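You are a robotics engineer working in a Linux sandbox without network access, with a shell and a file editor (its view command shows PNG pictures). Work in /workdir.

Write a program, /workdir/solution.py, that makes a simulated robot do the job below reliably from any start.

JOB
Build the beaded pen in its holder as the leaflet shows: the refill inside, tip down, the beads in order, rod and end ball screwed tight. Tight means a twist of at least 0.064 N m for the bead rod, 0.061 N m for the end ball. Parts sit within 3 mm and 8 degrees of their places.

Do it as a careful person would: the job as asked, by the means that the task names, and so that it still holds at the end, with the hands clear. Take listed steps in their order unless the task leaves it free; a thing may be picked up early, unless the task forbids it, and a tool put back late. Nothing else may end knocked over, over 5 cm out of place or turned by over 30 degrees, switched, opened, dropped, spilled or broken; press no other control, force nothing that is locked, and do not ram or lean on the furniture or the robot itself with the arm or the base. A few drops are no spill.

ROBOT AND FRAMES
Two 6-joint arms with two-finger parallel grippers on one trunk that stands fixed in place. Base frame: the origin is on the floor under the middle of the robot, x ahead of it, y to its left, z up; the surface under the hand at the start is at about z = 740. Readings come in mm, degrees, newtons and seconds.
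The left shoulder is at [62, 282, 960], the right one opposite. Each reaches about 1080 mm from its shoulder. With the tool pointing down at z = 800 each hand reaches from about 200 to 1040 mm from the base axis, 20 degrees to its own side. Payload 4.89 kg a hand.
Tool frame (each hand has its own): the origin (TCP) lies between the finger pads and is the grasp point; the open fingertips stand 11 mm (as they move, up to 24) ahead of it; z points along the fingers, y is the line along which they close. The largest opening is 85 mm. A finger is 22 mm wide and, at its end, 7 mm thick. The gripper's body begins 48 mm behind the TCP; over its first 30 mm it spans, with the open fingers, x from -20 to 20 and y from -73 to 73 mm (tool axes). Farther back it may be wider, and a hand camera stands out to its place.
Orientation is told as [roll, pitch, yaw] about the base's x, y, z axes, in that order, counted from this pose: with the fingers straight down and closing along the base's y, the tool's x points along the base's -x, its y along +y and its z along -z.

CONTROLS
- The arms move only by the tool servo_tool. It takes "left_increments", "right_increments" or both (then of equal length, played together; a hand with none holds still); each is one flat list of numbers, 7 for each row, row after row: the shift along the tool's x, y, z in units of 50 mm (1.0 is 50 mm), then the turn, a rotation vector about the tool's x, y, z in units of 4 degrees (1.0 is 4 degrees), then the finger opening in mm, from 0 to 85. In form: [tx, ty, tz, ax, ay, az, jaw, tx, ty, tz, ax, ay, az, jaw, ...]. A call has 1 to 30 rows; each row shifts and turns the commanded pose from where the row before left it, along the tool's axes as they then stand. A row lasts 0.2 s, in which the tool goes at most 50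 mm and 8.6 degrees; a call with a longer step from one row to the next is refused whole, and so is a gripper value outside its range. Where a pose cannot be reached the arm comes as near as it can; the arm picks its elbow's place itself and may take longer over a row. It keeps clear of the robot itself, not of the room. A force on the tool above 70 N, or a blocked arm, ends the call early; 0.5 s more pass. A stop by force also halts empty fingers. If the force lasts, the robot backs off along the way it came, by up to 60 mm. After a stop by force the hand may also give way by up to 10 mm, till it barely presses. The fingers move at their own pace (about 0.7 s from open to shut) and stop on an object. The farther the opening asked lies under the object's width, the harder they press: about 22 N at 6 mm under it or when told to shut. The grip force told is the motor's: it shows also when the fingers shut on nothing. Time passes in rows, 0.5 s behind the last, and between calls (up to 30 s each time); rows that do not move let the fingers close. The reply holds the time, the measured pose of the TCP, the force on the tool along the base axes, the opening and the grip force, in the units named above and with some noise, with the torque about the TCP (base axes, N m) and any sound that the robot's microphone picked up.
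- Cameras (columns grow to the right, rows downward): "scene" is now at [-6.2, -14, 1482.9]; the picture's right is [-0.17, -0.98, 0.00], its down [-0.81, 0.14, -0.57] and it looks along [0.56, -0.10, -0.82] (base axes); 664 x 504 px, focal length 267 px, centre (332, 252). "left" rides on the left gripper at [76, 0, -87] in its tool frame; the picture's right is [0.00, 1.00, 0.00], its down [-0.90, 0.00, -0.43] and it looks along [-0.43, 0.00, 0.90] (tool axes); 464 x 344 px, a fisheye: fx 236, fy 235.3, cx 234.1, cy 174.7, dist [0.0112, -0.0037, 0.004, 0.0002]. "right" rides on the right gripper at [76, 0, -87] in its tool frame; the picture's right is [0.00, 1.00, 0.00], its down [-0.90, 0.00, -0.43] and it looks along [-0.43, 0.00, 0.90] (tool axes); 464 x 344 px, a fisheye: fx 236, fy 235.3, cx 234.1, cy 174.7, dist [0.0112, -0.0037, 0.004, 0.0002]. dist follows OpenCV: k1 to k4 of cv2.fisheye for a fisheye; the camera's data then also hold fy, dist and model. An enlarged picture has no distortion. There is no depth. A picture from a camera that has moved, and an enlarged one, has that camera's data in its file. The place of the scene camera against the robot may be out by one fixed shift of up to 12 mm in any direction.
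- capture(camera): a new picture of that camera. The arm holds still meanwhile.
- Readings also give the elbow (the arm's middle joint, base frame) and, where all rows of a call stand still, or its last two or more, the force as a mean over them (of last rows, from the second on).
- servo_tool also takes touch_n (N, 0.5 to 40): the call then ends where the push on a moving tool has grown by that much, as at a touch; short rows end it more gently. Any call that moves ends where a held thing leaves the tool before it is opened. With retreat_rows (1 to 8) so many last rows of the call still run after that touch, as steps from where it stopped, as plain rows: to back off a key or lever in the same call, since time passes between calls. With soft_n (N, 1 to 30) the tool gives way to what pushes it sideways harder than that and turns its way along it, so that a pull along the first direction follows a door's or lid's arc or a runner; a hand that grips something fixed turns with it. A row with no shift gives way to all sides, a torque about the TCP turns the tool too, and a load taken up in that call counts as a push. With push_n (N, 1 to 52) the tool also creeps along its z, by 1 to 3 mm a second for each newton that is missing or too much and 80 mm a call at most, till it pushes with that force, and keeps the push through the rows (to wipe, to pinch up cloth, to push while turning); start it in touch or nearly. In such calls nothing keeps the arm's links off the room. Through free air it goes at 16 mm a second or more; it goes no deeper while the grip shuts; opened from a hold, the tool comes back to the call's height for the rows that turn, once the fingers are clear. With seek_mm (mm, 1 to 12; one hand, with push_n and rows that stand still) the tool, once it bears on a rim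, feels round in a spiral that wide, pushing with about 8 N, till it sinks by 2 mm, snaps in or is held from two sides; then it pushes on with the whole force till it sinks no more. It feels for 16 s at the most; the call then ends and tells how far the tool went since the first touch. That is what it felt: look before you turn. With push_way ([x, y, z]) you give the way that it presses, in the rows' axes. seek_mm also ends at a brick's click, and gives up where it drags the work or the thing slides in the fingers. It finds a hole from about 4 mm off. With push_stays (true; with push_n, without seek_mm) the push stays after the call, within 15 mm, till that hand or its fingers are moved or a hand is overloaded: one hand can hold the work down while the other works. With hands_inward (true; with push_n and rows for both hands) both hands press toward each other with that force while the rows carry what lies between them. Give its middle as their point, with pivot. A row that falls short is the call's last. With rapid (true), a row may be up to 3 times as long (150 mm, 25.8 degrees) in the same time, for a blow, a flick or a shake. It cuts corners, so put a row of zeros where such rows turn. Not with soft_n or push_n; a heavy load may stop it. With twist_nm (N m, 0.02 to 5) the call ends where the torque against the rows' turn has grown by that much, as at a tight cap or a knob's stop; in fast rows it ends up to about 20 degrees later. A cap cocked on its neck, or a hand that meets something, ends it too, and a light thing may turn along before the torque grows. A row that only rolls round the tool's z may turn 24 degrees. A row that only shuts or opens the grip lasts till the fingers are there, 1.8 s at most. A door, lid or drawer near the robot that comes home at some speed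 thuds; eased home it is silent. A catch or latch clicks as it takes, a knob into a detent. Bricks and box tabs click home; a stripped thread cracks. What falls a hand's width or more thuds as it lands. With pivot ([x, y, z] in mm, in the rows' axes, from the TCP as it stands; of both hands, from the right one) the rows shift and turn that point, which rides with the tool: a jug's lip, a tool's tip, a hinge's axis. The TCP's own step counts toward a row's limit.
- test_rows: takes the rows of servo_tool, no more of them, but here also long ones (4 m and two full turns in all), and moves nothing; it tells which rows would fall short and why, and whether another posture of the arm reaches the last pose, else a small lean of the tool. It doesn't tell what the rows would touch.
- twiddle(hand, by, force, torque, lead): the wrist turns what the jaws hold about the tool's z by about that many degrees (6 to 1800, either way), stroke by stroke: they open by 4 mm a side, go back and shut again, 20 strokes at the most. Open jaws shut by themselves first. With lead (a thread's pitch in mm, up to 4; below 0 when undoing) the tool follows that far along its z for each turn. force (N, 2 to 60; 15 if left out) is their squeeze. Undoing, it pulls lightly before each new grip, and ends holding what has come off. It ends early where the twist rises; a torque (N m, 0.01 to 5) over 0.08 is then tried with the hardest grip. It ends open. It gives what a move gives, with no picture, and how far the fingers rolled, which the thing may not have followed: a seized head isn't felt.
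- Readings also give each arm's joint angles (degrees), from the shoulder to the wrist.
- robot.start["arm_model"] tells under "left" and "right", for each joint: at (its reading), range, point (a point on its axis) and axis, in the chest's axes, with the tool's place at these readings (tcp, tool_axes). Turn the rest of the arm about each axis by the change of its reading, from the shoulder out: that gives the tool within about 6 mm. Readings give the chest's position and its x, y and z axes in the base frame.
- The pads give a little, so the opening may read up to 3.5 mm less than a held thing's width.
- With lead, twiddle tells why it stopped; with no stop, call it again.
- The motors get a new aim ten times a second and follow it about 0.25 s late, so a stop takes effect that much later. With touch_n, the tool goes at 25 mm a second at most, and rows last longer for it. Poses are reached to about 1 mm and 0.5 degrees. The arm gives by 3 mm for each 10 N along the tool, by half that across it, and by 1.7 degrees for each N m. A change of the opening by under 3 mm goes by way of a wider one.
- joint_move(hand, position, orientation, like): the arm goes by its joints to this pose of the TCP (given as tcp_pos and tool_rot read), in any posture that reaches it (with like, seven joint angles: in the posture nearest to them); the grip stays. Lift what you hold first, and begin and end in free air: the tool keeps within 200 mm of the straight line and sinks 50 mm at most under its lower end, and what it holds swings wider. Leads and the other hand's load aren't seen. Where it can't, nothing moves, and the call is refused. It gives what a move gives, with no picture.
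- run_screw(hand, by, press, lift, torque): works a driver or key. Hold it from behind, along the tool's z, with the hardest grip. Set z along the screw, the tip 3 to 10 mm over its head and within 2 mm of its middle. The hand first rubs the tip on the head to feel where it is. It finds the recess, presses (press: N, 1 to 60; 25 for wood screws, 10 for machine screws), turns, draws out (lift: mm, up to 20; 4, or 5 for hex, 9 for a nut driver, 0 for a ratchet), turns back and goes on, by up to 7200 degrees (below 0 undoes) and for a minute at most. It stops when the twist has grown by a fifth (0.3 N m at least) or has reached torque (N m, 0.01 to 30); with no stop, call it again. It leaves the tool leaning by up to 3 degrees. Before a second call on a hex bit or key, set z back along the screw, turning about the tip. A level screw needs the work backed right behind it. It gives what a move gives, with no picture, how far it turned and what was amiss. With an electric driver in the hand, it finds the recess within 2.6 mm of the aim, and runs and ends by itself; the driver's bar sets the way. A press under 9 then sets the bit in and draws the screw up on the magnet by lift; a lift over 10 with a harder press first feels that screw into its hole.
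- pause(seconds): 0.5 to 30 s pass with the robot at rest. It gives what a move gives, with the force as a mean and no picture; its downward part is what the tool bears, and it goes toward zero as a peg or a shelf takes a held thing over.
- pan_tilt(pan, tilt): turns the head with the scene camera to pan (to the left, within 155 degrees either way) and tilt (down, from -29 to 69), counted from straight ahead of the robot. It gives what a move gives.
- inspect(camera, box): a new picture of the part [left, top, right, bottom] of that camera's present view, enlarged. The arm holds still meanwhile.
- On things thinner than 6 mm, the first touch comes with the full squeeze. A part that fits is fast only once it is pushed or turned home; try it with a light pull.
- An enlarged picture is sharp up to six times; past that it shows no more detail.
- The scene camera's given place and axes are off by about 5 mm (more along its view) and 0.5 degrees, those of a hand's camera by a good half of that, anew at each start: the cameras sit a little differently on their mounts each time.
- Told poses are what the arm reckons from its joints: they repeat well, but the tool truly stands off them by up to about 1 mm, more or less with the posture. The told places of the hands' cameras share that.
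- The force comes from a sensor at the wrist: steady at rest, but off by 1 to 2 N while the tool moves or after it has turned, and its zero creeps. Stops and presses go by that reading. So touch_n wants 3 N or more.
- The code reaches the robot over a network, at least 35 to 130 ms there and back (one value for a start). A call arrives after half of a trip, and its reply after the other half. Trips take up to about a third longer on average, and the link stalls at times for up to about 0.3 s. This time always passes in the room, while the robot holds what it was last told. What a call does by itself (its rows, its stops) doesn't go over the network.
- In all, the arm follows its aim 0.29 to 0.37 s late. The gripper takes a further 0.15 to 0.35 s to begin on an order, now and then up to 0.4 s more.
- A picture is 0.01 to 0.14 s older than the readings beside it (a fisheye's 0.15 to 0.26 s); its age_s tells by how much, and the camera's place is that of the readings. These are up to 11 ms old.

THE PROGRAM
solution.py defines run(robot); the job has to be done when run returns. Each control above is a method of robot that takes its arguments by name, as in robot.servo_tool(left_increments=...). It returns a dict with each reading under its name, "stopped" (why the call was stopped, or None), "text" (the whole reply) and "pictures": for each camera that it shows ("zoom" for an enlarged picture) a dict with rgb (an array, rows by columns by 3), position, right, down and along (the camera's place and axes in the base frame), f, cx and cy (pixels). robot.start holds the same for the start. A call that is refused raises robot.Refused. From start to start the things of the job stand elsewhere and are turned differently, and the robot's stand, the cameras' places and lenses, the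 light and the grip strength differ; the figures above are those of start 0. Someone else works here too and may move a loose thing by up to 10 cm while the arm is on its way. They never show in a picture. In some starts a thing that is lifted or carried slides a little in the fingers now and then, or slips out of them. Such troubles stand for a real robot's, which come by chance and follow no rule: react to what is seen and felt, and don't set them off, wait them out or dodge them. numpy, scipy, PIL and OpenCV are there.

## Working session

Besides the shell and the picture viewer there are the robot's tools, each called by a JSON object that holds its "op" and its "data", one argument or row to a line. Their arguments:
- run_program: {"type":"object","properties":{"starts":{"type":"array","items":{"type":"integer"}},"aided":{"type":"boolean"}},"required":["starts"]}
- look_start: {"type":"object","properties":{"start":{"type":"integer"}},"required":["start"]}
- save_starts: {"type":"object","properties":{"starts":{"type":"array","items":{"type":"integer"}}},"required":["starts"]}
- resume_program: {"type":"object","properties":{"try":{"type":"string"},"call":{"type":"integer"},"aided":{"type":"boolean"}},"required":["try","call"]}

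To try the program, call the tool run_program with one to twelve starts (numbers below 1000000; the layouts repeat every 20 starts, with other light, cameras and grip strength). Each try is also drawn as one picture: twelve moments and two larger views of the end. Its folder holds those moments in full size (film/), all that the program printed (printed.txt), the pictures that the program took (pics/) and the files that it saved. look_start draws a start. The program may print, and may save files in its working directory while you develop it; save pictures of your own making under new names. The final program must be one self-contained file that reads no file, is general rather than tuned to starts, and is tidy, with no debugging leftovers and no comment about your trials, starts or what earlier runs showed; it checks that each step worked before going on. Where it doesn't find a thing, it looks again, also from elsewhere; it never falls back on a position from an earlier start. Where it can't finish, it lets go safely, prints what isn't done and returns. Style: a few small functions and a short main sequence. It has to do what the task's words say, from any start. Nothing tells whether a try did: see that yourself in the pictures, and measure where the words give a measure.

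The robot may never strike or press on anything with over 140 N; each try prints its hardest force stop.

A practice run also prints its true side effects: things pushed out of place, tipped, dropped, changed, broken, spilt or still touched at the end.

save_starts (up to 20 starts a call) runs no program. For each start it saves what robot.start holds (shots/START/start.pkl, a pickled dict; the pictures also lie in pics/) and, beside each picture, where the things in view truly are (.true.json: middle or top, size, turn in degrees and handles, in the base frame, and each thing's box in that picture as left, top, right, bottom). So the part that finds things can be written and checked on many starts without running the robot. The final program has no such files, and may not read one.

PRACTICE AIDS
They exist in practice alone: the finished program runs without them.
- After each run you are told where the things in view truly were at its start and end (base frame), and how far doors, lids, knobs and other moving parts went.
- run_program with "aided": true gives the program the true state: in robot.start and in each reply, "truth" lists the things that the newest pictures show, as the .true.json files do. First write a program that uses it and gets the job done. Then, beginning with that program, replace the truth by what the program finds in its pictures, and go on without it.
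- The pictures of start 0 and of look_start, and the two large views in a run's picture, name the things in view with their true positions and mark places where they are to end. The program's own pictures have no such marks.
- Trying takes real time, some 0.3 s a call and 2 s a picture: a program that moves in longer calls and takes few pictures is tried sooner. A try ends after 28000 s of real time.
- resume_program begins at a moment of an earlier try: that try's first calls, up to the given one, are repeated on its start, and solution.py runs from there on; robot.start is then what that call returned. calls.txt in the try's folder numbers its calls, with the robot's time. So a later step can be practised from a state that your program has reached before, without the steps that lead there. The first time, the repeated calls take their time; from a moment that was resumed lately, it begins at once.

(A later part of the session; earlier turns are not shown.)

```bash
cd /workdir && cat dev/src/a_geom* dev/src/b_shapes* dev/src/c_view*
```

```text
"""Build the beaded pen in its holder with the right hand.

The head camera finds the parts by colour. The hand camera, calibrated on the holder, then fits
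each part's outline on the table, in the fingers and on the pen. Units: mm, degrees, newtons.
"""
from collections import defaultdict
from contextlib import suppress
from dataclasses import dataclass, replace
from heapq import heapify, heappop, heappush
from itertools import combinations, islice, product, takewhile

import cv2
import numpy as np
from numpy.linalg import inv, norm
from scipy.ndimage import maximum_filter1d
from scipy.optimize import least_squares
from scipy.spatial.transform import Rotation

TABLE = 740.0
UP = np.array([0.0, 0.0, 1.0])
FINGERTIP = 24.4                      # how far the nearly shut fingertips stand ahead of the TCP
LENS = np.array([76.4, 0.0, -86.4])   # the hand camera's place in the tool frame
RIGHT_SHOULDER = np.array([60.0, -420.0, 960.0])
PITCHES = (0, -12, -24, -33, 12, 24, 36, 48, 60)      # of the tool when it grips
FOUND = 0.52                          # the share of a part's outline that must show
ATTEMPTS = 12                         # for each part
RNG = np.random.default_rng(0)


class Trouble(Exception):
    """A step did not work out."""


# ---------------------------------------------------------------- poses (4 x 4 matrices)

def pose(place=(0, 0, 0), turn=(0, 0, 0)):
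    """A pose from a place and a rotation vector in degrees."""
    out = np.eye(4)
    out[:3, :3] = Rotation.from_rotvec(np.array(turn, float), degrees=True).as_matrix()
    out[:3, 3] = place
    return out


def turn_of(frame):
    return Rotation.from_matrix(frame[:3, :3]).as_rotvec(degrees=True)


def apply(frame, points):
    return np.asarray(points, float) @ frame[:3, :3].T + frame[:3, 3]


def unit(v):
    return v / (norm(v, axis=-1, keepdims=True) + 1e-12)


def heading(v):
    return np.degrees(np.arctan2(v[1], v[0]))


def angle(a, b):
    return np.degrees(np.arccos(np.clip(unit(a) @ unit(b), -1, 1)))


def swing(a, b):
    """The shortest rotation that takes direction a to direction b."""
    axis = np.cross(a, b)
    return pose(turn=(unit(axis) if norm(axis) > 1e-9 else np.array([1.0, 0, 0])) * angle(a, b))


def aim(yaw, pitch=0.0):
    """The tool's orientation: fingers down, then pitched so that the camera rises."""
    return pose(turn=(0, 0, yaw)) @ pose(turn=(0, 180, 0)) @ pose(turn=(0, pitch, 0))


def pin(frame, own, place):
    """The frame shifted so that its own point lies at the place."""
    return pose(np.asarray(place, float) - apply(frame, own)) @ frame


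def flipped(frame, height):
    """The frame turned end for end about the point at that height on its axis."""
    return frame @ pose(UP * 2 * height, (180, 0, 0))


def at_height(ray, z):
    start, way = ray
    return start + way * (z - start[2]) / way[2]


def raised(frame, height):
    return pose(UP * height) @ frame


# ---------------------------------------------------------------- the parts' shapes

@dataclass(eq=False)
class Shape:
    """A round or six-sided thing, with z along its axis from its foot."""
    body: list               # (z, radius) of the solid, for what it hides
    rings: list = ()         # (z, radius) of circular edges
    tubes: list = ()         # (z, radius) of both ends of a cylinder or cone
    balls: list = ()         # (z, radius)
    lines: list = ()         # (start, end) of straight edges
    middle: float = 0.0      # the height about which a fit turns it

    def edges(self, eye):
        """The outline as seen from the eye: points, tangents and whether they turn with it."""
        around = np.linspace(0, 2 * np.pi, 49)[:, None]
        across = unit(np.cross(UP, eye + [1e-6, 0, 0]))
        curves = [(r * np.c_[np.cos(around), np.sin(around), 0 * around] + z * UP, 1) for z, r in self.rings]
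        curves += [(np.linspace(a, b, 3 + int(norm(np.subtract(a, b)) / 1.5)), 1) for a, b in self.lines]
        for (z0, r0, z1, r1), side in product(self.tubes, (-1, 1)):
            lean = np.clip((r0 + (r1 - r0) * (eye[2] - z0) / (z1 - z0)) / np.hypot(*eye[:2]), -1, 1)
            out = side * np.sqrt(1 - lean ** 2) * across + lean * np.cross(across, UP)
            curves.append((np.linspace(r0 * out + z0 * UP, r1 * out + z1 * UP, 4 + int((z1 - z0) / 1.5)), 1))
        for z, r in self.balls:
            seen = (eye - z * UP) / r
            k, fine = 1 / (seen @ seen), np.linspace(0, 2 * np.pi, 97)[:, None]
            rim = np.cos(fine) * across + np.sin(fine) * np.cross(unit(seen), across)
            curves.append(((seen * k + np.sqrt(1 - k) * rim) * r + z * UP, 0))
        return (np.vstack([(c[1:] + c[:-1]) / 2 for c, _ in curves]),
                np.vstack([unit(np.diff(c, axis=0)) for c, _ in curves]),
                np.concatenate([np.full(len(c) - 1, rigid, bool) for c, rigid in curves]))

    def radius(self, heights):
        return np.interp(heights, *np.array(self.body, float).T, 0, 0)

    def hides(self, points):
        return np.hypot(points[..., 0], points[..., 1]) < self.radius(points[..., 2]) - 0.25


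def hexagon(z, flat):
    corners = [apply(pose(UP * z, UP * a), (flat * 1.1547, 0, 0)) for a in range(30, 391, 60)]
    return list(zip(corners, corners[1:]))


def sphere(z, r, low, high):
    return [(h, np.sqrt(max(r * r - (h - z) ** 2, 0))) for h in np.linspace(low, high, 25)]


def upon(shape, height, others):
    """A shape at a height on the pen's axis, partly hidden by the other (shape, height) pairs."""
    zs = np.arange(-60, 130, 0.25)
    radii = [s.radius(zs + height - up) for s, up in others + [(shape, height)]]
    return replace(shape, body=list(zip(zs, np.max(radii, 0))))


POST = Shape([(8, 17), (53.7, 17)], rings=[(53.7, 16.75)], lines=hexagon(53.7, 6.9), middle=53.7)
PLATE = Shape([(0, 17), (54, 17)], middle=8, lines=[
    ((-42, 28, 8), (42, 28, 8)), ((-42, -28, 8), (42, -28, 8)),
    ((51, -20, 8), (51, 20, 8)), ((-51, -20, 8), (-51, 20, 8))])
BARREL = Shape([(0, 2.5), (17, 6.5), (71.4, 6.5), (71.5, 5), (78.4, 5)],
               rings=[(78.5, 3.5), (78.5, 4.3), (71.5, 5)], tubes=[(0, 2.5, 16, 6.3)], middle=60,
               lines=hexagon(71.3, 6.45) + hexagon(17, 6.45)
               + [(a, a + 54 * UP) for a, _ in hexagon(17, 6.42)])
REFILL = Shape([(0, 0.8), (7.9, 1.6), (8, 2.8), (77.4, 2.8)], rings=[(8, 2.8), (67.8, 2.8), (77.5, 2.75)],
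               tubes=[(8, 2.8, 77, 2.8), (0.5, 1, 5, 1)], middle=66)
ROD = Shape([(0, 6.7), (24.5, 6.9), (25.4, 5.8), (25.5, 1.5), (86.8, 1.5), (87.7, 0.6)],
            rings=[(0, 6.7), (25.5, 5.8), (24.5, 6.9), (25.5, 1.5), (87.8, 0.66), (86.8, 1.5)],
            tubes=[(0, 6.7, 21, 6.7), (26, 1.5, 86.8, 1.5)], middle=60)
ROUND = Shape(sphere(7.35, 8.1, 0, 14.5), rings=[(0, 2.7), (14.6, 2.7)], balls=[(7.35, 8.16)], middle=7.35)
DOTTED = Shape([(0, 8), (2.3, 9.55), (13.9, 9.55), (16.1, 8)],
               rings=[(16.2, 8), (16.2, 2.65), (0, 8), (0, 2.65), (2.3, 9.55), (13.9, 9.55)],
               tubes=[(2.3, 9.55, 13.9, 9.55)], middle=8.1)
SPACER = Shape([(0, 5.5), (1.2, 6.6), (4.8, 6.6), (5.9, 5.5)],
               rings=[(6, 5.53), (6, 2.7), (0, 5.53), (0, 2.7), (1.2, 6.6), (4.8, 6.6)], middle=3)
BALL = Shape(sphere(5.4, 6.5, 0.1, 11.9), rings=[(0, 2.7)], balls=[(5.4, 6.5)], middle=5.4)

# ---------------------------------------------------------------- pictures and outline fits

def camera_of(picture):
    camera = pose(picture["position"])
    camera[:3, :3] = np.column_stack([picture[k] for k in ("right", "down", "along")])
    return camera


def thin_edges(rgb):
    """A picture's edges, one pixel wide, as (cos, sin) of twice their direction."""
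    gy, gx = np.gradient(cv2.GaussianBlur(rgb, (0, 0), 1.5), axis=(0, 1))
    field = np.dstack([(gx * gx - gy * gy).sum(2), 2 * (gx * gy).sum(2)])
    power = norm(field, axis=2)
    half = np.arctan2(field[..., 1], field[..., 0]) / 2
    grid = np.dstack(np.mgrid[:power.shape[0], :power.shape[1]][::-1]).astype(np.float32)
    step = np.dstack([np.cos(half), np.sin(half)])
    crest = np.all([power >= cv2.remap(power, grid + s * step, None, cv2.INTER_LINEAR) for s in (-1, 1)], 0)
    return field * (crest / (power + 1 + 8 * np.median(power[power > 0])))[..., None]


class View:
    """An enlarged picture with its camera; tool and jaw say where the fingers were."""

    def __init__(self, picture, fix=np.eye(4), tool=None, jaw=85.0):
        self.told = camera_of(picture)
        self.camera, self.tool, self.jaw = self.told @ fix, tool, jaw
        self.rgb = np.asarray(picture["rgb"], np.float32)
        self.f, self.centre = picture["f"], np.array([picture["cx"], picture["cy"]]) - 0.5
        self.edges, self.fields = thin_edges(self.rgb), {}

    @property
    def eye(self):
        return self.camera[:3, 3]

    def pixels(self, points):
        seen = (points - self.eye) @ self.camera[:3, :3]
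        return self.centre + self.f * seen[..., :2] / np.maximum(seen[..., 2:], 1)

    def sample(self, image, points):
        """The image's values where a 2-D array of points shows; 0 outside the picture."""
        return cv2.remap(image, self.pixels(points).astype(np.float32), None, cv2.INTER_LINEAR)

    def shows(self, points):
        """Which of the points lie in the picture and not behind a finger."""
        uv = self.pixels(points)
        shown = ((uv > 3) & (uv < np.array(self.rgb.shape[1::-1]) - 4)).all(-1)
        if self.tool is not None:
            way = apply(inv(self.tool), sight_lines(points, self.eye, np.arange(0.5, 150, 3)))
            finger = (abs(way[..., 0]) < 12) & (way[..., 2] < FINGERTIP + 0.5)
            shown &= ~(finger & (abs(way[..., 1]) > self.jaw / 2 - 0.2)).any(-1)
        return shown

    def edge_field(self, blur):
        """The picture's edges, blurred so that a full edge still counts as 1."""
        if blur not in self.fields:
            self.fields[blur] = cv2.GaussianBlur(self.edges, (0, 0), blur) * np.float32(2.5 * blur)
        return self.fields[blur]

    def edge_along(self, curves, blur):
        """How well each point of a 2-D array of curves' points lies on an edge that runs its way."""
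        du, dv = unit(np.gradient(self.pixels(curves), axis=1)).transpose(2, 0, 1)
        return (self.sample(self.edge_field(blur), curves) * np.dstack([dv * dv - du * du, -2 * du * dv])).sum(2)


def sight_lines(points, eye, steps):
    return points[:, None] + unit(eye - points)[:, None] * steps[:, None]


def outline(view, shape, frame, floor=-np.inf):
    """The visible outline of a shape: points, their doubled normals in the picture, rigidity."""
    eye = apply(inv(frame), view.eye)
    own, tangents, rigid = shape.edges(eye)
    points = apply(frame, own)
    keep = ~shape.hides(sight_lines(own, eye, np.geomspace(0.3, 90, 45))).any(1)
    keep &= view.shows(points) & (points[:, 2] > floor)
    du, dv = unit(view.pixels(points + 0.1 * tangents @ frame[:3, :3].T) - view.pixels(points)).T
    return points[keep], np.c_[dv * dv - du * du, -2 * du * dv][keep], rigid[keep]


def climb(score, reach, count, rounds):
    """The best six numbers within the reach, by a random search that breeds its best."""
    tries = np.vstack([np.zeros(6), RNG.uniform(-1, 1, (count, 6)) * reach])
    for n in range(rounds):
        best = tries[np.argsort(-score(tries))[:40]]
        a, b, c = best[RNG.integers(40, size=(3, 300))]
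        young = a + 0.6 * (b - c) + RNG.normal(size=a.shape) * reach * 0.15 * 0.7 ** n
        tries = np.vstack([best, young.clip(-reach, reach)])
    return tries[0]


def locate(views, shape, guess, reach, axes=np.eye(4), floor=-np.inf):
    """Fit a shape's outline to the views; returns its pose and the share of the outline found.

    reach bounds the shifts (mm) and turns (degrees) from the guess, along the given axes.
    """
    reach, axes = np.array(reach, float), axes[:3, :3]
    frame, total, match = guess, np.zeros(6), 0.0
    for blur, span, count in ((4.0, reach, 4000), (2.0, np.minimum(reach, [1.5] * 3 + [5] * 3), 600),
                              (1.2, np.minimum(reach, [0.4] * 3 + [2] * 3), 300)):
        pivot = apply(frame, UP * shape.middle)
        seen = [(view, *outline(view, shape, frame, floor)) for view in views]
        seen = [s for s in seen if len(s[1])]
        size = sum(len(s[1]) for s in seen)
        if size < 15:
            return guess, 0.0

        def found(steps):
            turns = Rotation.from_rotvec(steps[:, 3:] @ axes.T, degrees=True).as_matrix()
            rows = []
            for view, points, normals, rigid in seen:
                moved = np.where(rigid[:, None], (points - pivot) @ turns.transpose(0, 2, 1) + pivot, points)
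                field = view.sample(view.edge_field(blur), moved + (steps[:, :3] @ axes.T)[:, None])
                rows.append((field * normals).sum(2).clip(-0.2, 1.0))
            return np.hstack(rows)

        def score(steps):
            return found(steps).mean(1) - 0.02 * (((total + steps) / (reach + 1e-9)) ** 2).sum(1)

        step = climb(score, span, count, 12)
        total += step
        match = (found(step[None]) > 0.3).mean()
        frame = pose(pivot + axes @ step[:3], axes @ step[3:]) @ pose(-pivot) @ frame
    return frame, match


def best_fit(views, shape, guesses, reach, **options):
    return max((locate(views, shape, guess, reach, **options) for guess in guesses), key=lambda fit: fit[1])


def spun(frame):
    """Starting poses for the fit of a six-sided thing whose turn is not known."""
    return [frame @ pose(turn=UP * turn) for turn in (0, 20, 40)]


def bore(views, frame, shape):
    """The pose of a round part, turned to where its hole shows best, and how well it shows."""
    centre = apply(frame, UP * shape.middle)
    ways = unit(RNG.normal(size=(20000, 3)))
    first = unit(np.cross(ways, [0.1, 0.2, 1]))[:, None]
    around = np.linspace(0, 2 * np.pi, 24, endpoint=False)[:, None]
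    spokes = np.cos(around) * first + np.sin(around) * np.cross(ways[:, None], first)
    score = np.zeros(len(ways))
    for view, (z, r) in product(views, shape.rings):
        inner, rim, outer = (centre + ways[:, None] * (z - shape.middle) + k * r * spokes for k in (0.45, 1, 1.3))
        edge, light = view.edge_along(rim, 2.0), np.log(view.rgb.mean(2) + 8)
        dark = np.percentile(view.sample(light, outer), 30, axis=1) - np.median(view.sample(light, inner), axis=1)
        facing = np.sign(z - shape.middle) * ways @ unit(view.eye - centre)
        score += (edge.clip(-0.2, 0.7).mean(1) + dark.clip(-0.3, 0.4) - 0.2) * np.interp(facing, [0.3, 0.55], [0, 1])
    return pin(swing(UP, ways[score.argmax()]), UP * shape.middle, centre), score.max()
```

```bash
cd /workdir && cat dev/src/d_colour* dev/src/e_hand*
```

```text
# ---------------------------------------------------------------- finding things by colour

PALETTE = {          # log red/green, log blue/green and log green, each against the table's wood
    "wood": (0, 0, 0), "shade": (0, 0, -0.5), "slate": (-0.21, 0.42, -0.6), "dark": (-0.15, 0.35, -2),
    "white": (-0.12, 0.31, 0.15), "grey": (-0.12, 0.28, -0.2), "brown": (0.19, 0.08, -1.2),
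    "brass": (0.2, -0.6, -0.6), "gold": (0.07, -0.3, -0.5), "yellow": (0.02, -0.72, 0),
    "green": (-0.6, -0.2, -0.4), "teal": (-0.5, 0.25, -0.85), "blue": (-0.22, 0.78, -1),
    "pink": (0.27, 0.46, -0.25), "purple": (0.21, 0.98, -0.85), "steel": (-0.12, 0.27, -0.65)}


def tints(rgb):
    r, g, b = np.moveaxis(np.log(rgb + 4), -1, 0)
    return np.stack([r - g, b - g, g], -1)


def unlike(tint, colours):
    """How far a tint is from the nearest of the colours, pale or deep, whatever its brightness."""
    grey = np.array(PALETTE["grey"][:2])
    return np.min([norm(tint[..., :2] - grey - depth * (PALETTE[colour][:2] - grey), axis=-1)
                   for colour, depth in product(colours, (1, 1.25, 1.5, 2))], 0)


class Survey:
    """The table around a place as seen from one eye, as a map at 1 mm a pixel."""

    def __init__(self, views, around):
        self.eye, self.corner = views[0].eye, np.r_[around[:2] - 550, TABLE + 8]
        grid = self.corner + np.dstack([*np.mgrid[:1100, :1100][::-1], np.zeros((1100, 1100))])
        rgb = np.zeros(grid.shape, np.float32)
        for view in views:
            inside = view.sample(np.ones(view.rgb.shape[:2], np.float32), grid) > 0.999
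            rgb[inside] = view.sample(view.rgb, grid)[inside]
        tint = tints(cv2.GaussianBlur(rgb, (0, 0), 0.8))
        warm = (tint[..., 0] > 0.03) & (tint[..., 1] < -0.2)
        if warm.sum() < 1000:
            raise Trouble("the table is not in view")
        self.wood = np.median(tint[warm & (tint[..., 2] >= np.median(tint[warm, 2]))], 0)
        tint -= self.wood
        wood = np.float32(warm & (abs(tint[..., 0]) < 0.13))[..., None]      # its cast varies in the shade
        tint[..., :2] -= cv2.blur(tint[..., :2] * wood, (61, 61)) / (cv2.blur(wood, (61, 61))[..., None] + 0.05)
        self.tint, self.edges = tint, thin_edges(rgb)
        self.labels = np.argmin([self.distance(tint, colour) for colour in PALETTE], 0)

    @staticmethod
    def distance(tint, colour):
        return np.sqrt((tint - np.float32(PALETTE[colour])) ** 2 @ np.float32([1.5, 1, 0.1]))

    def mask(self, colours):
        return np.uint8(np.isin(self.labels, [list(PALETTE).index(c) for c in colours]))

    def patches(self, colours, area):
        """Patches of about that area that are not drawn on paper: (misfit, their table points)."""
        mask = cv2.morphologyEx(self.mask(colours), cv2.MORPH_CLOSE, np.ones((3, 3)))
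        mask = cv2.morphologyEx(mask, cv2.MORPH_OPEN, np.ones((4, 4) if area > 500 else (2, 2)))
        _, numbers, boxes, _ = cv2.connectedComponentsWithStats(mask)
        paper, table, found = self.mask(["white"]), self.mask(["wood", "shade", "slate", "grey"]), []
        for n, (x, y, w, h, size) in enumerate(boxes):
            window = np.s_[max(y - 12, 0):y + h + 12, max(x - 12, 0):x + w + 12]
            if n and area / (6 if area > 500 else 12) < size < area * 5:
                own = numbers[window] == n
                if paper[window][~own].mean() < 0.4:
                    points = np.argwhere(own)[:, ::-1] + [window[1].start, window[0].start] + self.corner[:2]
                    found.append((abs(np.log(size / area)) + 1 - table[window][~own].mean(), points))
        return sorted(found, key=lambda patch: patch[0])

    def discs(self, colours, radius):
        """Round things of about that radius and one of the colours: (misfit, their table point)."""
        y, x = np.mgrid[-13:14, -13:14]
        far = np.hypot(x, y) + 1e-6
        rim, face = np.exp(-(far - 0.9 * radius) ** 2), abs(far - 4) < 1.2
        roundness = sum(cv2.filter2D(self.edges[..., n], -1, rim * way / far ** 2)
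                        for n, way in enumerate((x * x - y * y, 2 * x * y))) * 1.8 / rim.sum()
        tint = cv2.filter2D(self.tint, -1, face / face.sum())
        misfit = 1 - roundness + np.min([self.distance(tint, colour) for colour in colours], 0)
        peaks = np.argwhere((misfit == cv2.erode(misfit, np.ones((21, 21)))) & (misfit < 1.1))
        return [(2 * misfit[y, x], self.corner[None, :2] + (x, y)) for y, x in peaks]

    def ray(self, points):
        """The line of sight through the middle of a patch."""
        return self.eye, np.r_[points.mean(0), self.corner[2]] - self.eye

    def erase(self, point):
        """Forget what showed at a point."""
        x, y = (at_height((self.eye, point - self.eye), self.corner[2]) - self.corner)[:2].astype(int).clip(13)
        self.edges[y - 13:y + 13, x - 13:x + 13] = 0

    def leaflet(self, holder):
        """The middle of the leaflet's foot, with x along it and y away from the holder."""
        paper = cv2.morphologyEx(self.mask(["white", "grey"]), cv2.MORPH_OPEN, np.ones((7, 7)))
        rim = paper & cv2.dilate(self.mask(["wood", "shade"]), np.ones((7, 7)))
        points = np.argwhere(rim)[:, ::-1] + self.corner[:2] - holder[:2]
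        points = np.c_[points, 0 * points[:, 0]][norm(points, axis=1) < 380]
        frames = [pose(turn=UP * a) for a in np.arange(-180, 10, 1.0)]
        counts = np.array([np.histogram(points @ f[:3, 1], np.arange(60, 260, 4))[0] for f in frames])
        turn, step = np.unravel_index(counts.argmax(), counts.shape)
        along, away = (points @ frames[turn][:3, :2]).T
        along = np.sort(along[abs(away - 62 - 4 * step) < 4])
        foot = max(np.split(along, np.flatnonzero(np.diff(along) > 60) + 1), key=len)
        if len(foot) < 150 or abs(np.ptp(foot) - 420) > 40:
            raise Trouble("the leaflet is not in view")
        return pose(holder) @ frames[turn] @ pose(((foot[0] + foot[-1]) / 2, 60 + 4 * step, 0))


# ---------------------------------------------------------------- the arm

def yaw_of(tool):
    """The tool's yaw, in the range that the right wrist passes without meeting its stop."""
    middle = heading(tool[:3, 3] - RIGHT_SHOULDER) - 12
    return (heading(tool[:3, 1]) - 90 - middle + 180) % 360 - 180 + middle


def path(start, goal, stride=45.0):
    """Poses from start to goal, each a row's length from the last; start itself is left out."""
    spin = yaw_of(goal) - yaw_of(start)
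    rest = turn_of(inv(start) @ pose(turn=-UP * spin) @ goal)
    shift = goal[:3, 3] - start[:3, 3]
    count = 1 + int(max(norm(shift) / stride, (abs(spin) + norm(rest)) / 8))
    return [pin(pose(turn=UP * spin * t) @ start @ pose(turn=rest * t), (0, 0, 0), start[:3, 3] + shift * t)
            for t in np.arange(1, count + 1) / count]


class Hand:
    """One arm: goal is the pose its tool was last told, tool the one it reads."""

    def __init__(self, robot, side):
        self.robot, self.side, self.jaw, self.fix = robot, side, 85.0, np.eye(4)
        self.offset = np.zeros(3)         # from the tool's readings to where its camera puts it
        self.read(robot.start)
        self.lens = robot.start["pictures"][side]
        self.mount = pin(inv(self.tool) @ camera_of(self.lens), (0, 0, 0), LENS)

    def read(self, reply):
        turn = Rotation.from_euler("xyz", reply[f"{self.side}_tool_rot"], degrees=True).as_rotvec(degrees=True)
        self.goal = self.tool = pose(self.offset + reply[f"{self.side}_tcp_pos"], turn) @ aim(0)
        self.width = reply[f"{self.side}_gripper_width"]
        return reply["stopped"]

    @property
    def holding(self):
        return self.jaw == 0 and self.width > 1.2

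    def rows(self, poses):
        steps = [inv(a) @ b for a, b in zip([self.goal] + poses, poses)]
        return {f"{self.side}_increments": [float(v) for s in steps for v in (*s[:3, 3] / 50, *turn_of(s) / 4, self.jaw)]}

    def way(self, goals, stride=45.0):
        """The poses, a row apart, that lead from the present one through the goals."""
        poses = [self.goal]
        for goal in goals:
            poses += path(poses[-1], goal, stride)
        return poses

    def can(self, *goals):
        """Whether the arm can pass through the goals."""
        poses = self.way(goals)
        return "short" not in self.robot.test_rows(**self.rows(poses[:0:-1 - len(poses) // 30][::-1]))["text"]

    def move(self, *goals, jaw=None, stride=45.0, rest=1, **options):
        """Pass through the goals and rest for some rows; returns why it stopped short, or None."""
        self.jaw = self.jaw if jaw is None else jaw
        poses = self.way(goals, stride)
        poses = poses[1:] + poses[-1:] * rest
        for n in range(0, len(poses), 30):
            rows = poses[n:n + 30]
            if stopped := self.read(self.robot.servo_tool(**self.rows(rows), **options)):
                return stopped
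            miss = inv(self.tool) @ rows[-1]
            if norm(miss[:3, 3]) > 4 or norm(turn_of(miss)) > 3:
                return "the arm fell short"
            if norm(miss[:3, 3]) < 0.8 and norm(turn_of(miss)) < 0.4:
                self.goal = rows[-1]
            elif poses[n + 30:]:
                return self.move(*poses[n + 30:], rest=0, **options)
        return None

    def reach(self, *goals, **options):
        """Like move, but it must arrive."""
        if stopped := self.move(*goals, **options):
            raise Trouble(stopped)

    def look(self, point, radius):
        """An enlarged picture of what lies within the radius of a point."""
        x, y, z = seen = apply(inv(self.tool @ self.mount @ self.fix), point)
        off = np.arctan2(np.hypot(x, y), z)
        bent = off * (1 + np.dot(self.lens["dist"], off ** np.array([2, 4, 6, 8])))
        middle = np.array([self.lens["cx"], self.lens["cy"]]) + self.lens["f"] * bent * unit(np.array([x, y]))
        half = int(np.clip(self.lens["f"] * radius / norm(seen), 38, 120))
        middle = middle.clip(half, np.array(self.lens["rgb"].shape[1::-1]) - half).astype(int)
        reply = self.robot.inspect(camera=self.side, box=[int(v) for v in (*middle - half, *middle + half)])
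        picture = reply["pictures"]["zoom"]
        change = picture["position"] - apply(self.tool, LENS)
        self.offset, self.tool, self.goal = self.offset + change, pose(change) @ self.tool, pose(change) @ self.goal
        return View(picture, self.fix, self.tool, self.width)


def fingertip(jaw):
    """How far the fingertips stand ahead of the TCP at an opening."""
    return np.interp(jaw, [24, 40, 60, 85], [FINGERTIP, 23, 19, 11])


def gripper(jaw):
    """Points on the outside of the fingers, the gripper's body, the wrist and the camera."""
    points = []
    for z, side in product((FINGERTIP, 18, 11, 3, -5, -12, -20, -28, -36, -48, -63, -78), (-1, 1)):
        thick, wide = np.interp(z, [-48, -35, -20, -11, 11, 18], [60, 50, 24, 13, 13, 7]), 11 + 3 * (z < -11) + 6 * (z < -40)
        ys = np.linspace(jaw / 2 * (z > -40), min(jaw / 2 + thick, 73), 3 + int(thick / 7))
        points += product(np.linspace(-wide, wide, 5), side * ys, [min(z, fingertip(jaw - 8))])
    for z, a in product((-78, -110, -142, -175, -210, -250, -290), np.radians(np.arange(0, 360, 15))):
        points.append(np.interp(z, [-210, -142], [60, 42]) * np.array([np.cos(a), np.sin(a), 0]) + UP * z)
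    points += product(np.arange(40, 101, 12), np.arange(-24, 25, 12), (-72, -95, -120))
    return np.array(points)


def with_arm(tool, points):
    """The tool's points in the base frame, with points under the wrist joints that carry it."""
    wrist = apply(tool, -242 * UP)
    out = wrist - RIGHT_SHOULDER
    side = apply(pose(turn=UP * (heading(out) - np.degrees(np.arcsin(134 / max(norm(out[:2]), 134))))), (0, 1, 0))
    joint = wrist + 100 * unit(np.cross(side, tool[:3, 2]))
    return np.vstack([apply(tool, points), joint - np.arange(-60, 200, 30)[:, None] * side - 70 * UP])


# ---------------------------------------------------------------- what is in the way

def block(frame, top, size=(0, 0), radius=0.0):
    """An upright solid: a rectangle in the frame's xy, widened by a radius, up to a height."""
    return [*frame[:2, 3], *unit(frame[:2, 0]), size[0] / 2, size[1] / 2, radius, top]


def gaps(blocks, points):
    """For each point and block, how far the point lies beside it and above it."""
    x, y, c, s, long, wide, radius, top = np.array(blocks).T
    dx, dy = points[:, :1] - x, points[:, 1:2] - y
    aside = np.hypot((abs(c * dx + s * dy) - long).clip(0), (abs(c * dy - s * dx) - wide).clip(0))
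    return aside - radius - 1e-6, points[:, 2:] - top


def clearance(blocks, points):
    """How far the points keep from the blocks. Heights are known best, so they count fivefold."""
    aside, above = gaps(blocks, points)
    return np.maximum(aside, 5 * above).min()


def roomiest(options, blocks, points, wanted):
    """The poses of (cost, tool pose) options, best first once crowding is added to the cost."""
    queue = [(cost, n, False, tool) for n, (cost, tool) in enumerate(options)]
    heapify(queue)
    while queue:
        cost, n, judged, tool = heappop(queue)
        if judged:
            yield tool
        elif abs(yaw_of(tool) - heading(tool[:3, 3] - RIGHT_SHOULDER) + 12) < 165:
            room = clearance(blocks, with_arm(tool, points))
            if room > 0.5:
                heappush(queue, (cost + 6 * max(1 - room / wanted, 0) ** 2, n, True, tool))
```

```bash
cd /workdir && cat dev/src/f_bench*
```

```text
# ---------------------------------------------------------------- the parts

@dataclass(eq=False)
class Part:
    """Heights are along the part's own axis, but those of its foot are over the table."""
    name: str
    shape: Shape
    colour: str
    mark: float              # the height at which that colour shows
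    kept: float              # its foot's height where it is laid out
    hold: float              # the height at which it is gripped
    width: float             # and its width there
    seat: float              # its foot's height in the finished pen
    enter: float             # how far it must overlap what takes it before it may be let go
    screwed: bool = False

    @property
    def length(self):
        return self.shape.body[-1][0]

    @property
    def radius(self):
        return max(r for _, r in self.shape.body)

    @property
    def long(self):
        return self.shape in SLOTS

    def slices(self, frame):
        """Points along its axis, each with the radius there."""
        heights = np.linspace(0, self.length, 3 + int(self.length / 4))
        return zip(apply(frame, heights[:, None] * UP), self.shape.radius(heights))


STEPS = [
    Part("barrel", BARREL, "teal", 51, 6, 60, 13, 8, 26),
    Part("refill", REFILL, "blue", 74, 6, 66, 5.6, 21, 45),
    Part("bead rod", ROD, "brass", 18, 6, 60, 3, 80.2, 1.5, screwed=True),
    Part("pink bead", ROUND, "pink", 7.35, 0, 7.35, 16.2, 105.4, 12),
    Part("first spacer", SPACER, "gold", 3, 14, 3, 13.1, 120.2, 8),
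    Part("dotted bead", DOTTED, "white", 11, 0, 8.1, 19, 126.1, 12),
    Part("second spacer", SPACER, "gold", 3, 14, 3, 13.1, 142.1, 8),
    Part("yellow bead", ROUND, "yellow", 7.35, 0, 7.35, 16.2, 148.1, 10),
    Part("end ball", BALL, "steel", 5.4, 14, 5.4, 13, 161.9, 2, screwed=True)]
SLOTS = {BARREL: -46.0, REFILL: 0.0, ROD: 47.0}          # the long parts' places along the rack,
AREAS = {BARREL: 400, REFILL: 35, ROD: 220}              # the areas of their main colours from above
BANDS = {BARREL: [("brass", 0, 17), ("teal", 17, 71), ("brass", 71, 78)],      # and their colours by height
         REFILL: [("white", 8, 68), ("blue", 68, 77)], ROD: [("brass", 0, 25), ("brass", 25, 87)]}


# ---------------------------------------------------------------- the workplace

class Bench:
    """What is known of the table and the pen, with the hand that works there."""

    def __init__(self, robot):
        self.robot, self.hand = robot, Hand(robot, "right")
        self.things, self.slots, self.built, self.surveys = {}, {}, [], 0
        self.missed, self.laid = defaultdict(list), {}       # by part: where it was not; where it was put down
        self.holder = self.pen = np.eye(4)
        self.map = self.rack = self.held = None       # held: the gripped part's pose in the tool frame
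        self.table, self.facing, self.side = TABLE, 0.0, 0.0

    @property
    def tall(self):
        """The height of the pen as far as it is built."""
        return max([POST.middle] + [part.seat + part.length for part in self.built])

    def blocks(self, *but):
        """All obstacles but the named ones."""
        pen = [block(pose(apply(self.pen, UP * self.tall)), self.table + self.tall, radius=11)] * bool(self.built)
        return [b for name, blocks in {**self.things, "pen": pen}.items() if name not in but for b in blocks]

    def route(self, goal, points):
        """The lowest way to the goal on which the tool's points keep clear of everything."""
        blocks = self.blocks() + [block(self.holder, self.table + (25 if self.built[2:] else 85), (4000, 4000))]
        way, lifts = self.hand.way([goal], stride=30), []
        for tool in way:
            aside, above = gaps(blocks, with_arm(tool, points))
            lifts.append((15 - above[aside < 15]).max(initial=0))
        lifts = maximum_filter1d(lifts, 3)
        lifts = np.minimum(np.maximum.accumulate(lifts), np.maximum.accumulate(lifts[::-1])[::-1])
        return [raised(tool, lift) for tool, lift in zip(way, lifts)] + [goal]

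    def go(self, goals, jaw, above=0.0, load=()):
        """Go to, or to a height above, the first goal that the arm can reach; returns that goal."""
        hand, failed = self.hand, []
        points = np.vstack([gripper(max(hand.width, jaw)), *load])
        for goal in takewhile(lambda _: len(failed) < 40, goals):
            if all(norm(goal - other) > 20 or norm(turn_of(inv(goal) @ other)) > 5 for other in failed):
                up, *rest = self.route(raised(goal, above), points)
                if hand.can(up, *rest, goal):
                    if up[2, 3] > hand.goal[2, 3] + 0.1:
                        hand.reach(up, rest=0)
                    hand.reach(*rest, jaw=jaw, rest=2)
                    return goal
                failed.append(goal)
        raise Trouble("the hand cannot get there")

    def views(self, point, radius, near=70):
        """Slanted pictures of a point, each from a side about a right angle from the others."""
        blocks, yaws = self.blocks(), []
        while True:
            options = []
            for yaw, height, slant in product(self.facing + np.arange(-180, 180, 15), near + np.arange(0, 161, 40), (42, 28)):
                tool = pin(aim(yaw), (76 - (87 + height) * np.tan(np.radians(slant)), 0, height), point)
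                sight = sight_lines(point[None], apply(tool, LENS), np.arange(16, 200, 6))[0]
                apart = min((abs((yaw - other + 180) % 360 - 180) for other in yaws), default=90)
                options.append((abs(apart - 90) / 20 + abs(yaw - self.side) / 150 + (height - near) / 80
                                + (slant < 30) + 4 * (clearance(blocks, sight) < 3), tool))
            yaws.append(yaw_of(self.go(roomiest(options, blocks, gripper(70), 30), jaw=70)))
            yield self.hand.look(point, radius)

    def shows(self, views, point, part):
        """Whether the part's colour shows at the point in one of the views."""
        spread = RNG.uniform(-1, 1, (1, 200, 2)) * min(part.radius * 0.65, 5)
        seen = [np.median(tints(v.sample(v.rgb, point + spread @ v.camera[:3, :2].T)[0]), 0) for v in views]
        return unlike(seen - self.map.wood, [part.colour]).min() < 0.28


def head_survey(robot, around):
    """A survey through the head camera, from four enlarged pictures."""
    tiles = [robot.inspect(camera="scene", box=[x, y, x + 200, y + 150]) for x, y in product((137, 327), (107, 247))]
    return Survey([View(tile["pictures"]["zoom"]) for tile in tiles], around)


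def survey(bench):
    """Map the table through the hand camera, each time from another place."""
    hand, centre = bench.hand, bench.holder[:3, 3]
    turn, aside = [(0, 0), (-35, -130), (35, 130), (25, -70), (-25, 70)][bench.surveys % 5]
    bench.surveys, bench.side = bench.surveys + 1, bench.facing + turn
    frame = pose(centre, UP * bench.facing)
    bench.go([pin(aim(bench.side, 6), LENS, apply(frame, (-70, aside, 470 - back / 2)) - (back, back, 0))
              for back in (0, 50, 100)], jaw=85)
    frame = pose(apply(frame, (-40, aside, 0)), UP * bench.side)
    tiles = ((250, -300), (250, 300), (0, -330), (0, 330), (0, 0))
    bench.map = Survey([hand.look(apply(frame, (*tile, 0)), 200) for tile in tiles], centre)
    note_things(bench)


def note_leaflet(bench, foot):
    """Note the leaflet, which leans back, and keep away from what is behind it or far beside it."""
    bench.things["leaflet"] = [block(foot @ pose((0, 100 + 9 * n, 0)), TABLE + 25 * (n + 1), (460, 200)) for n in range(11)]
    bench.things["beyond"] = [block(foot @ pose((x, y, 0)), TABLE + top, (long, 200))
                              for x, y, top, long in ((0, 320, 1000, 3000), (950, 120, 280, 1000))]


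def note_things(bench):
    """Note the leaflet, the bead board, the rack and the loose parts of the last survey."""
    things, seen, table = bench.things, bench.map, bench.table
    with suppress(Trouble):
        note_leaflet(bench, seen.leaflet(bench.holder[:3, 3]))
    for _, points in seen.patches(["slate", "steel", "grey"], 15000)[::-1]:
        middle, size, turn = cv2.minAreaRect(np.float32(points))
        if min(size) > 110 and max(size) < 150 and norm(middle - bench.holder[:2, 3]) < 400:
            board = pose((*middle, 0), UP * turn)
            things["board"] = [block(board, table + 8, (138, 138))]
            things["pegs"] = [block(board @ pose((x, y, 0)), table + 29, radius=9) for x, y in product((-48, 0, 48), repeat=2)]
    for part in STEPS[len(bench.built):]:
        for ray in sightings(bench, part)[:part.kept < 10]:
            note_part(bench, part, pose(at_height(ray, table + part.kept + part.mark) - UP * part.mark))


def note_part(bench, part, frame):
    """Note where a part is; two parts that stand in the rack also tell where that is."""
    bench.things[part.name] = [block(pose(p), p[2] + 2 + r * norm(frame[:2, 2]), radius=r + 0.5) for p, r in part.slices(frame)]
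    if part.long and frame[2, 2] > 0.95:
        bench.slots[SLOTS[part.shape]] = np.r_[frame[:2, 3], bench.table]
    for (a, p), (b, q) in combinations(sorted(bench.slots.items()), 2):
        if abs(norm(q - p) - (b - a)) < 8:
            bench.rack = pose(p, UP * heading(q - p)) @ pose((-a, 0, 0))
            bench.things["rack"] = [block(bench.rack, bench.table + 6, (140, 44)),
                                    block(bench.rack @ pose((-23, 0, 0)), bench.table + 36, (90, 38))]
            break


def sightings(bench, part):
    """Lines of sight to what may be the part, each from where its mark would be; likeliest first."""
    seen, ranked = bench.map, []
    colours = [part.colour] + ["white"] * (part.shape is SPACER)       # its flat face mirrors the lamp
    for misfit, points in seen.patches(colours, AREAS[part.shape]) if part.long else seen.discs(colours, part.radius):
        spot = at_height(seen.ray(points), bench.table + (part.kept + part.mark if part.long else 11))
        sight = sight_lines(spot[None], seen.eye, np.arange(-30, 250, 3))[0]
        on_pen = bench.built and clearance([block(bench.holder, bench.table + bench.tall)], sight[sight[:, 2] > bench.table + 50]) < 10
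        on_peg = "pegs" in bench.things and clearance(bench.things["pegs"], spot[None] - UP * 50) < 0
        cost = misfit + (norm(spot - bench.holder[:3, 3]) / 400) ** 2 + on_peg * (-0.7 if part.kept > 10 else 1)
        if cost < 4 and not on_pen and clearance(bench.things["leaflet"], spot[None]) > 0:
            ranked.append((cost, (spot, seen.eye - spot)))
    if part.long and bench.rack is not None:
        ranked.append((1.0, (apply(bench.rack, (SLOTS[part.shape], 0, part.kept + part.mark)), UP)))
    ranked.sort(key=lambda entry: entry[0] + sum(norm(entry[1][0] - spot) < 15 for spot in bench.missed[part]))
    return [ray for _, ray in ranked]


def set_up(bench):
    """Park the left arm, find the holder and the leaflet, calibrate the hand camera and survey."""
    robot, hand, left = bench.robot, bench.hand, Hand(bench.robot, "left")
    left.move(raised(left.goal, 1150 - left.goal[2, 3]), pin(aim(0), (0, 0, 0), (110, 720, 1200)))
    hand.reach(raised(hand.goal, 1150 - hand.goal[2, 3]))
    for aside in (None, (380, -560, 1200), (650, -500, 1250)):
        if aside:
            hand.move(pin(aim(0), (0, 0, 0), aside))
        seen = head_survey(robot, np.array([600.0, 0, 0]))
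        for _, points in seen.patches(["brown"], 6000)[:3]:
            spot = at_height(seen.ray(points), TABLE + 18) - UP * 18
            with suppress(Trouble):
                leaflet = seen.leaflet(spot)
                note_leaflet(bench, leaflet)
                bench.holder, bench.facing = pose(spot), heading(leaflet[:3, 1])
                calibrate(bench)
                note_leaflet(bench, pose(bench.holder[:3, 3] - spot) @ leaflet)
                return survey(bench)
    raise Trouble("the holder was not found")


def calibrate(bench):
    """Look at the holder's socket from many sides; that tells its place and the camera's mount."""
    hand, top = bench.hand, UP * POST.middle

    def look(point, yaw, pitch, own, radius):
        options = [(abs(more) / 60, pin(aim(bench.facing + yaw + more, pitch), own, point)) for more in range(-120, 121, 20)]
        bench.go(roomiest(options, bench.blocks(), gripper(85), 20), jaw=85)
        return hand.look(point, radius)

    wide = look(apply(bench.holder, top), 0, 0, (-30, 0, 240), 95)
    post, match = locate([wide], POST, bench.holder, (28, 28, 0, 0, 0, 30))
    if match < 0.45:
        raise Trouble("that is not the holder")
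    seen = []
    for posture in ((0, 0, (0, 0, 150)), (-50, 0, (0, 0, 80)), (-50, 20, (30, 0, 100)), (0, 0, (40, 60, 80)),
                    (0, -20, (0, 0, 90)), (50, 0, (40, -60, 80)), (50, 0, (0, 0, 80))):
        view = look(apply(post, top), *posture, 28)
        frame, match = best_fit([view], POST, spun(post), (8, 8, 0, 0, 0, 12))
        frame, match = locate([view], POST, frame, (3, 3, 4, 0, 0, 8))
        if match > 0.6:
            seen.append((view, view.pixels(apply(frame, top))))
    if len(seen) < 6:
        raise Trouble("the socket does not show well")

    def misses(x):
        for view, _ in seen:
            view.camera = view.told @ pose(x[3:6], x[6:])
        return np.r_[np.ravel([view.pixels(x[:3]) - pixel for view, pixel in seen]), x[3:6] / 3, x[6:] / 0.5,
                     x[2] - TABLE - POST.middle]

    x = least_squares(misses, np.r_[apply(post, top), np.zeros(6)], loss="soft_l1").x
    hand.fix = pose(x[3:6], x[6:])
    bench.holder, _ = best_fit([view for view, _ in seen], POST, spun(pose(x[:3] - top)), (0, 0, 0, 0, 0, 15))
    bench.pen, bench.table = bench.holder, bench.holder[2, 3]
    wide.camera = wide.told @ hand.fix
    plate, _ = locate([wide], PLATE, pose(x[:3] - top, UP * (bench.facing + 90)), (1, 1, 0, 0, 0, 35))
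    bench.things["table"] = [block(plate, bench.table, (4000, 4000))]
    bench.things["holder"] = [block(plate, bench.table + 8.5, (102, 56)), block(plate, x[2], radius=17)]
```

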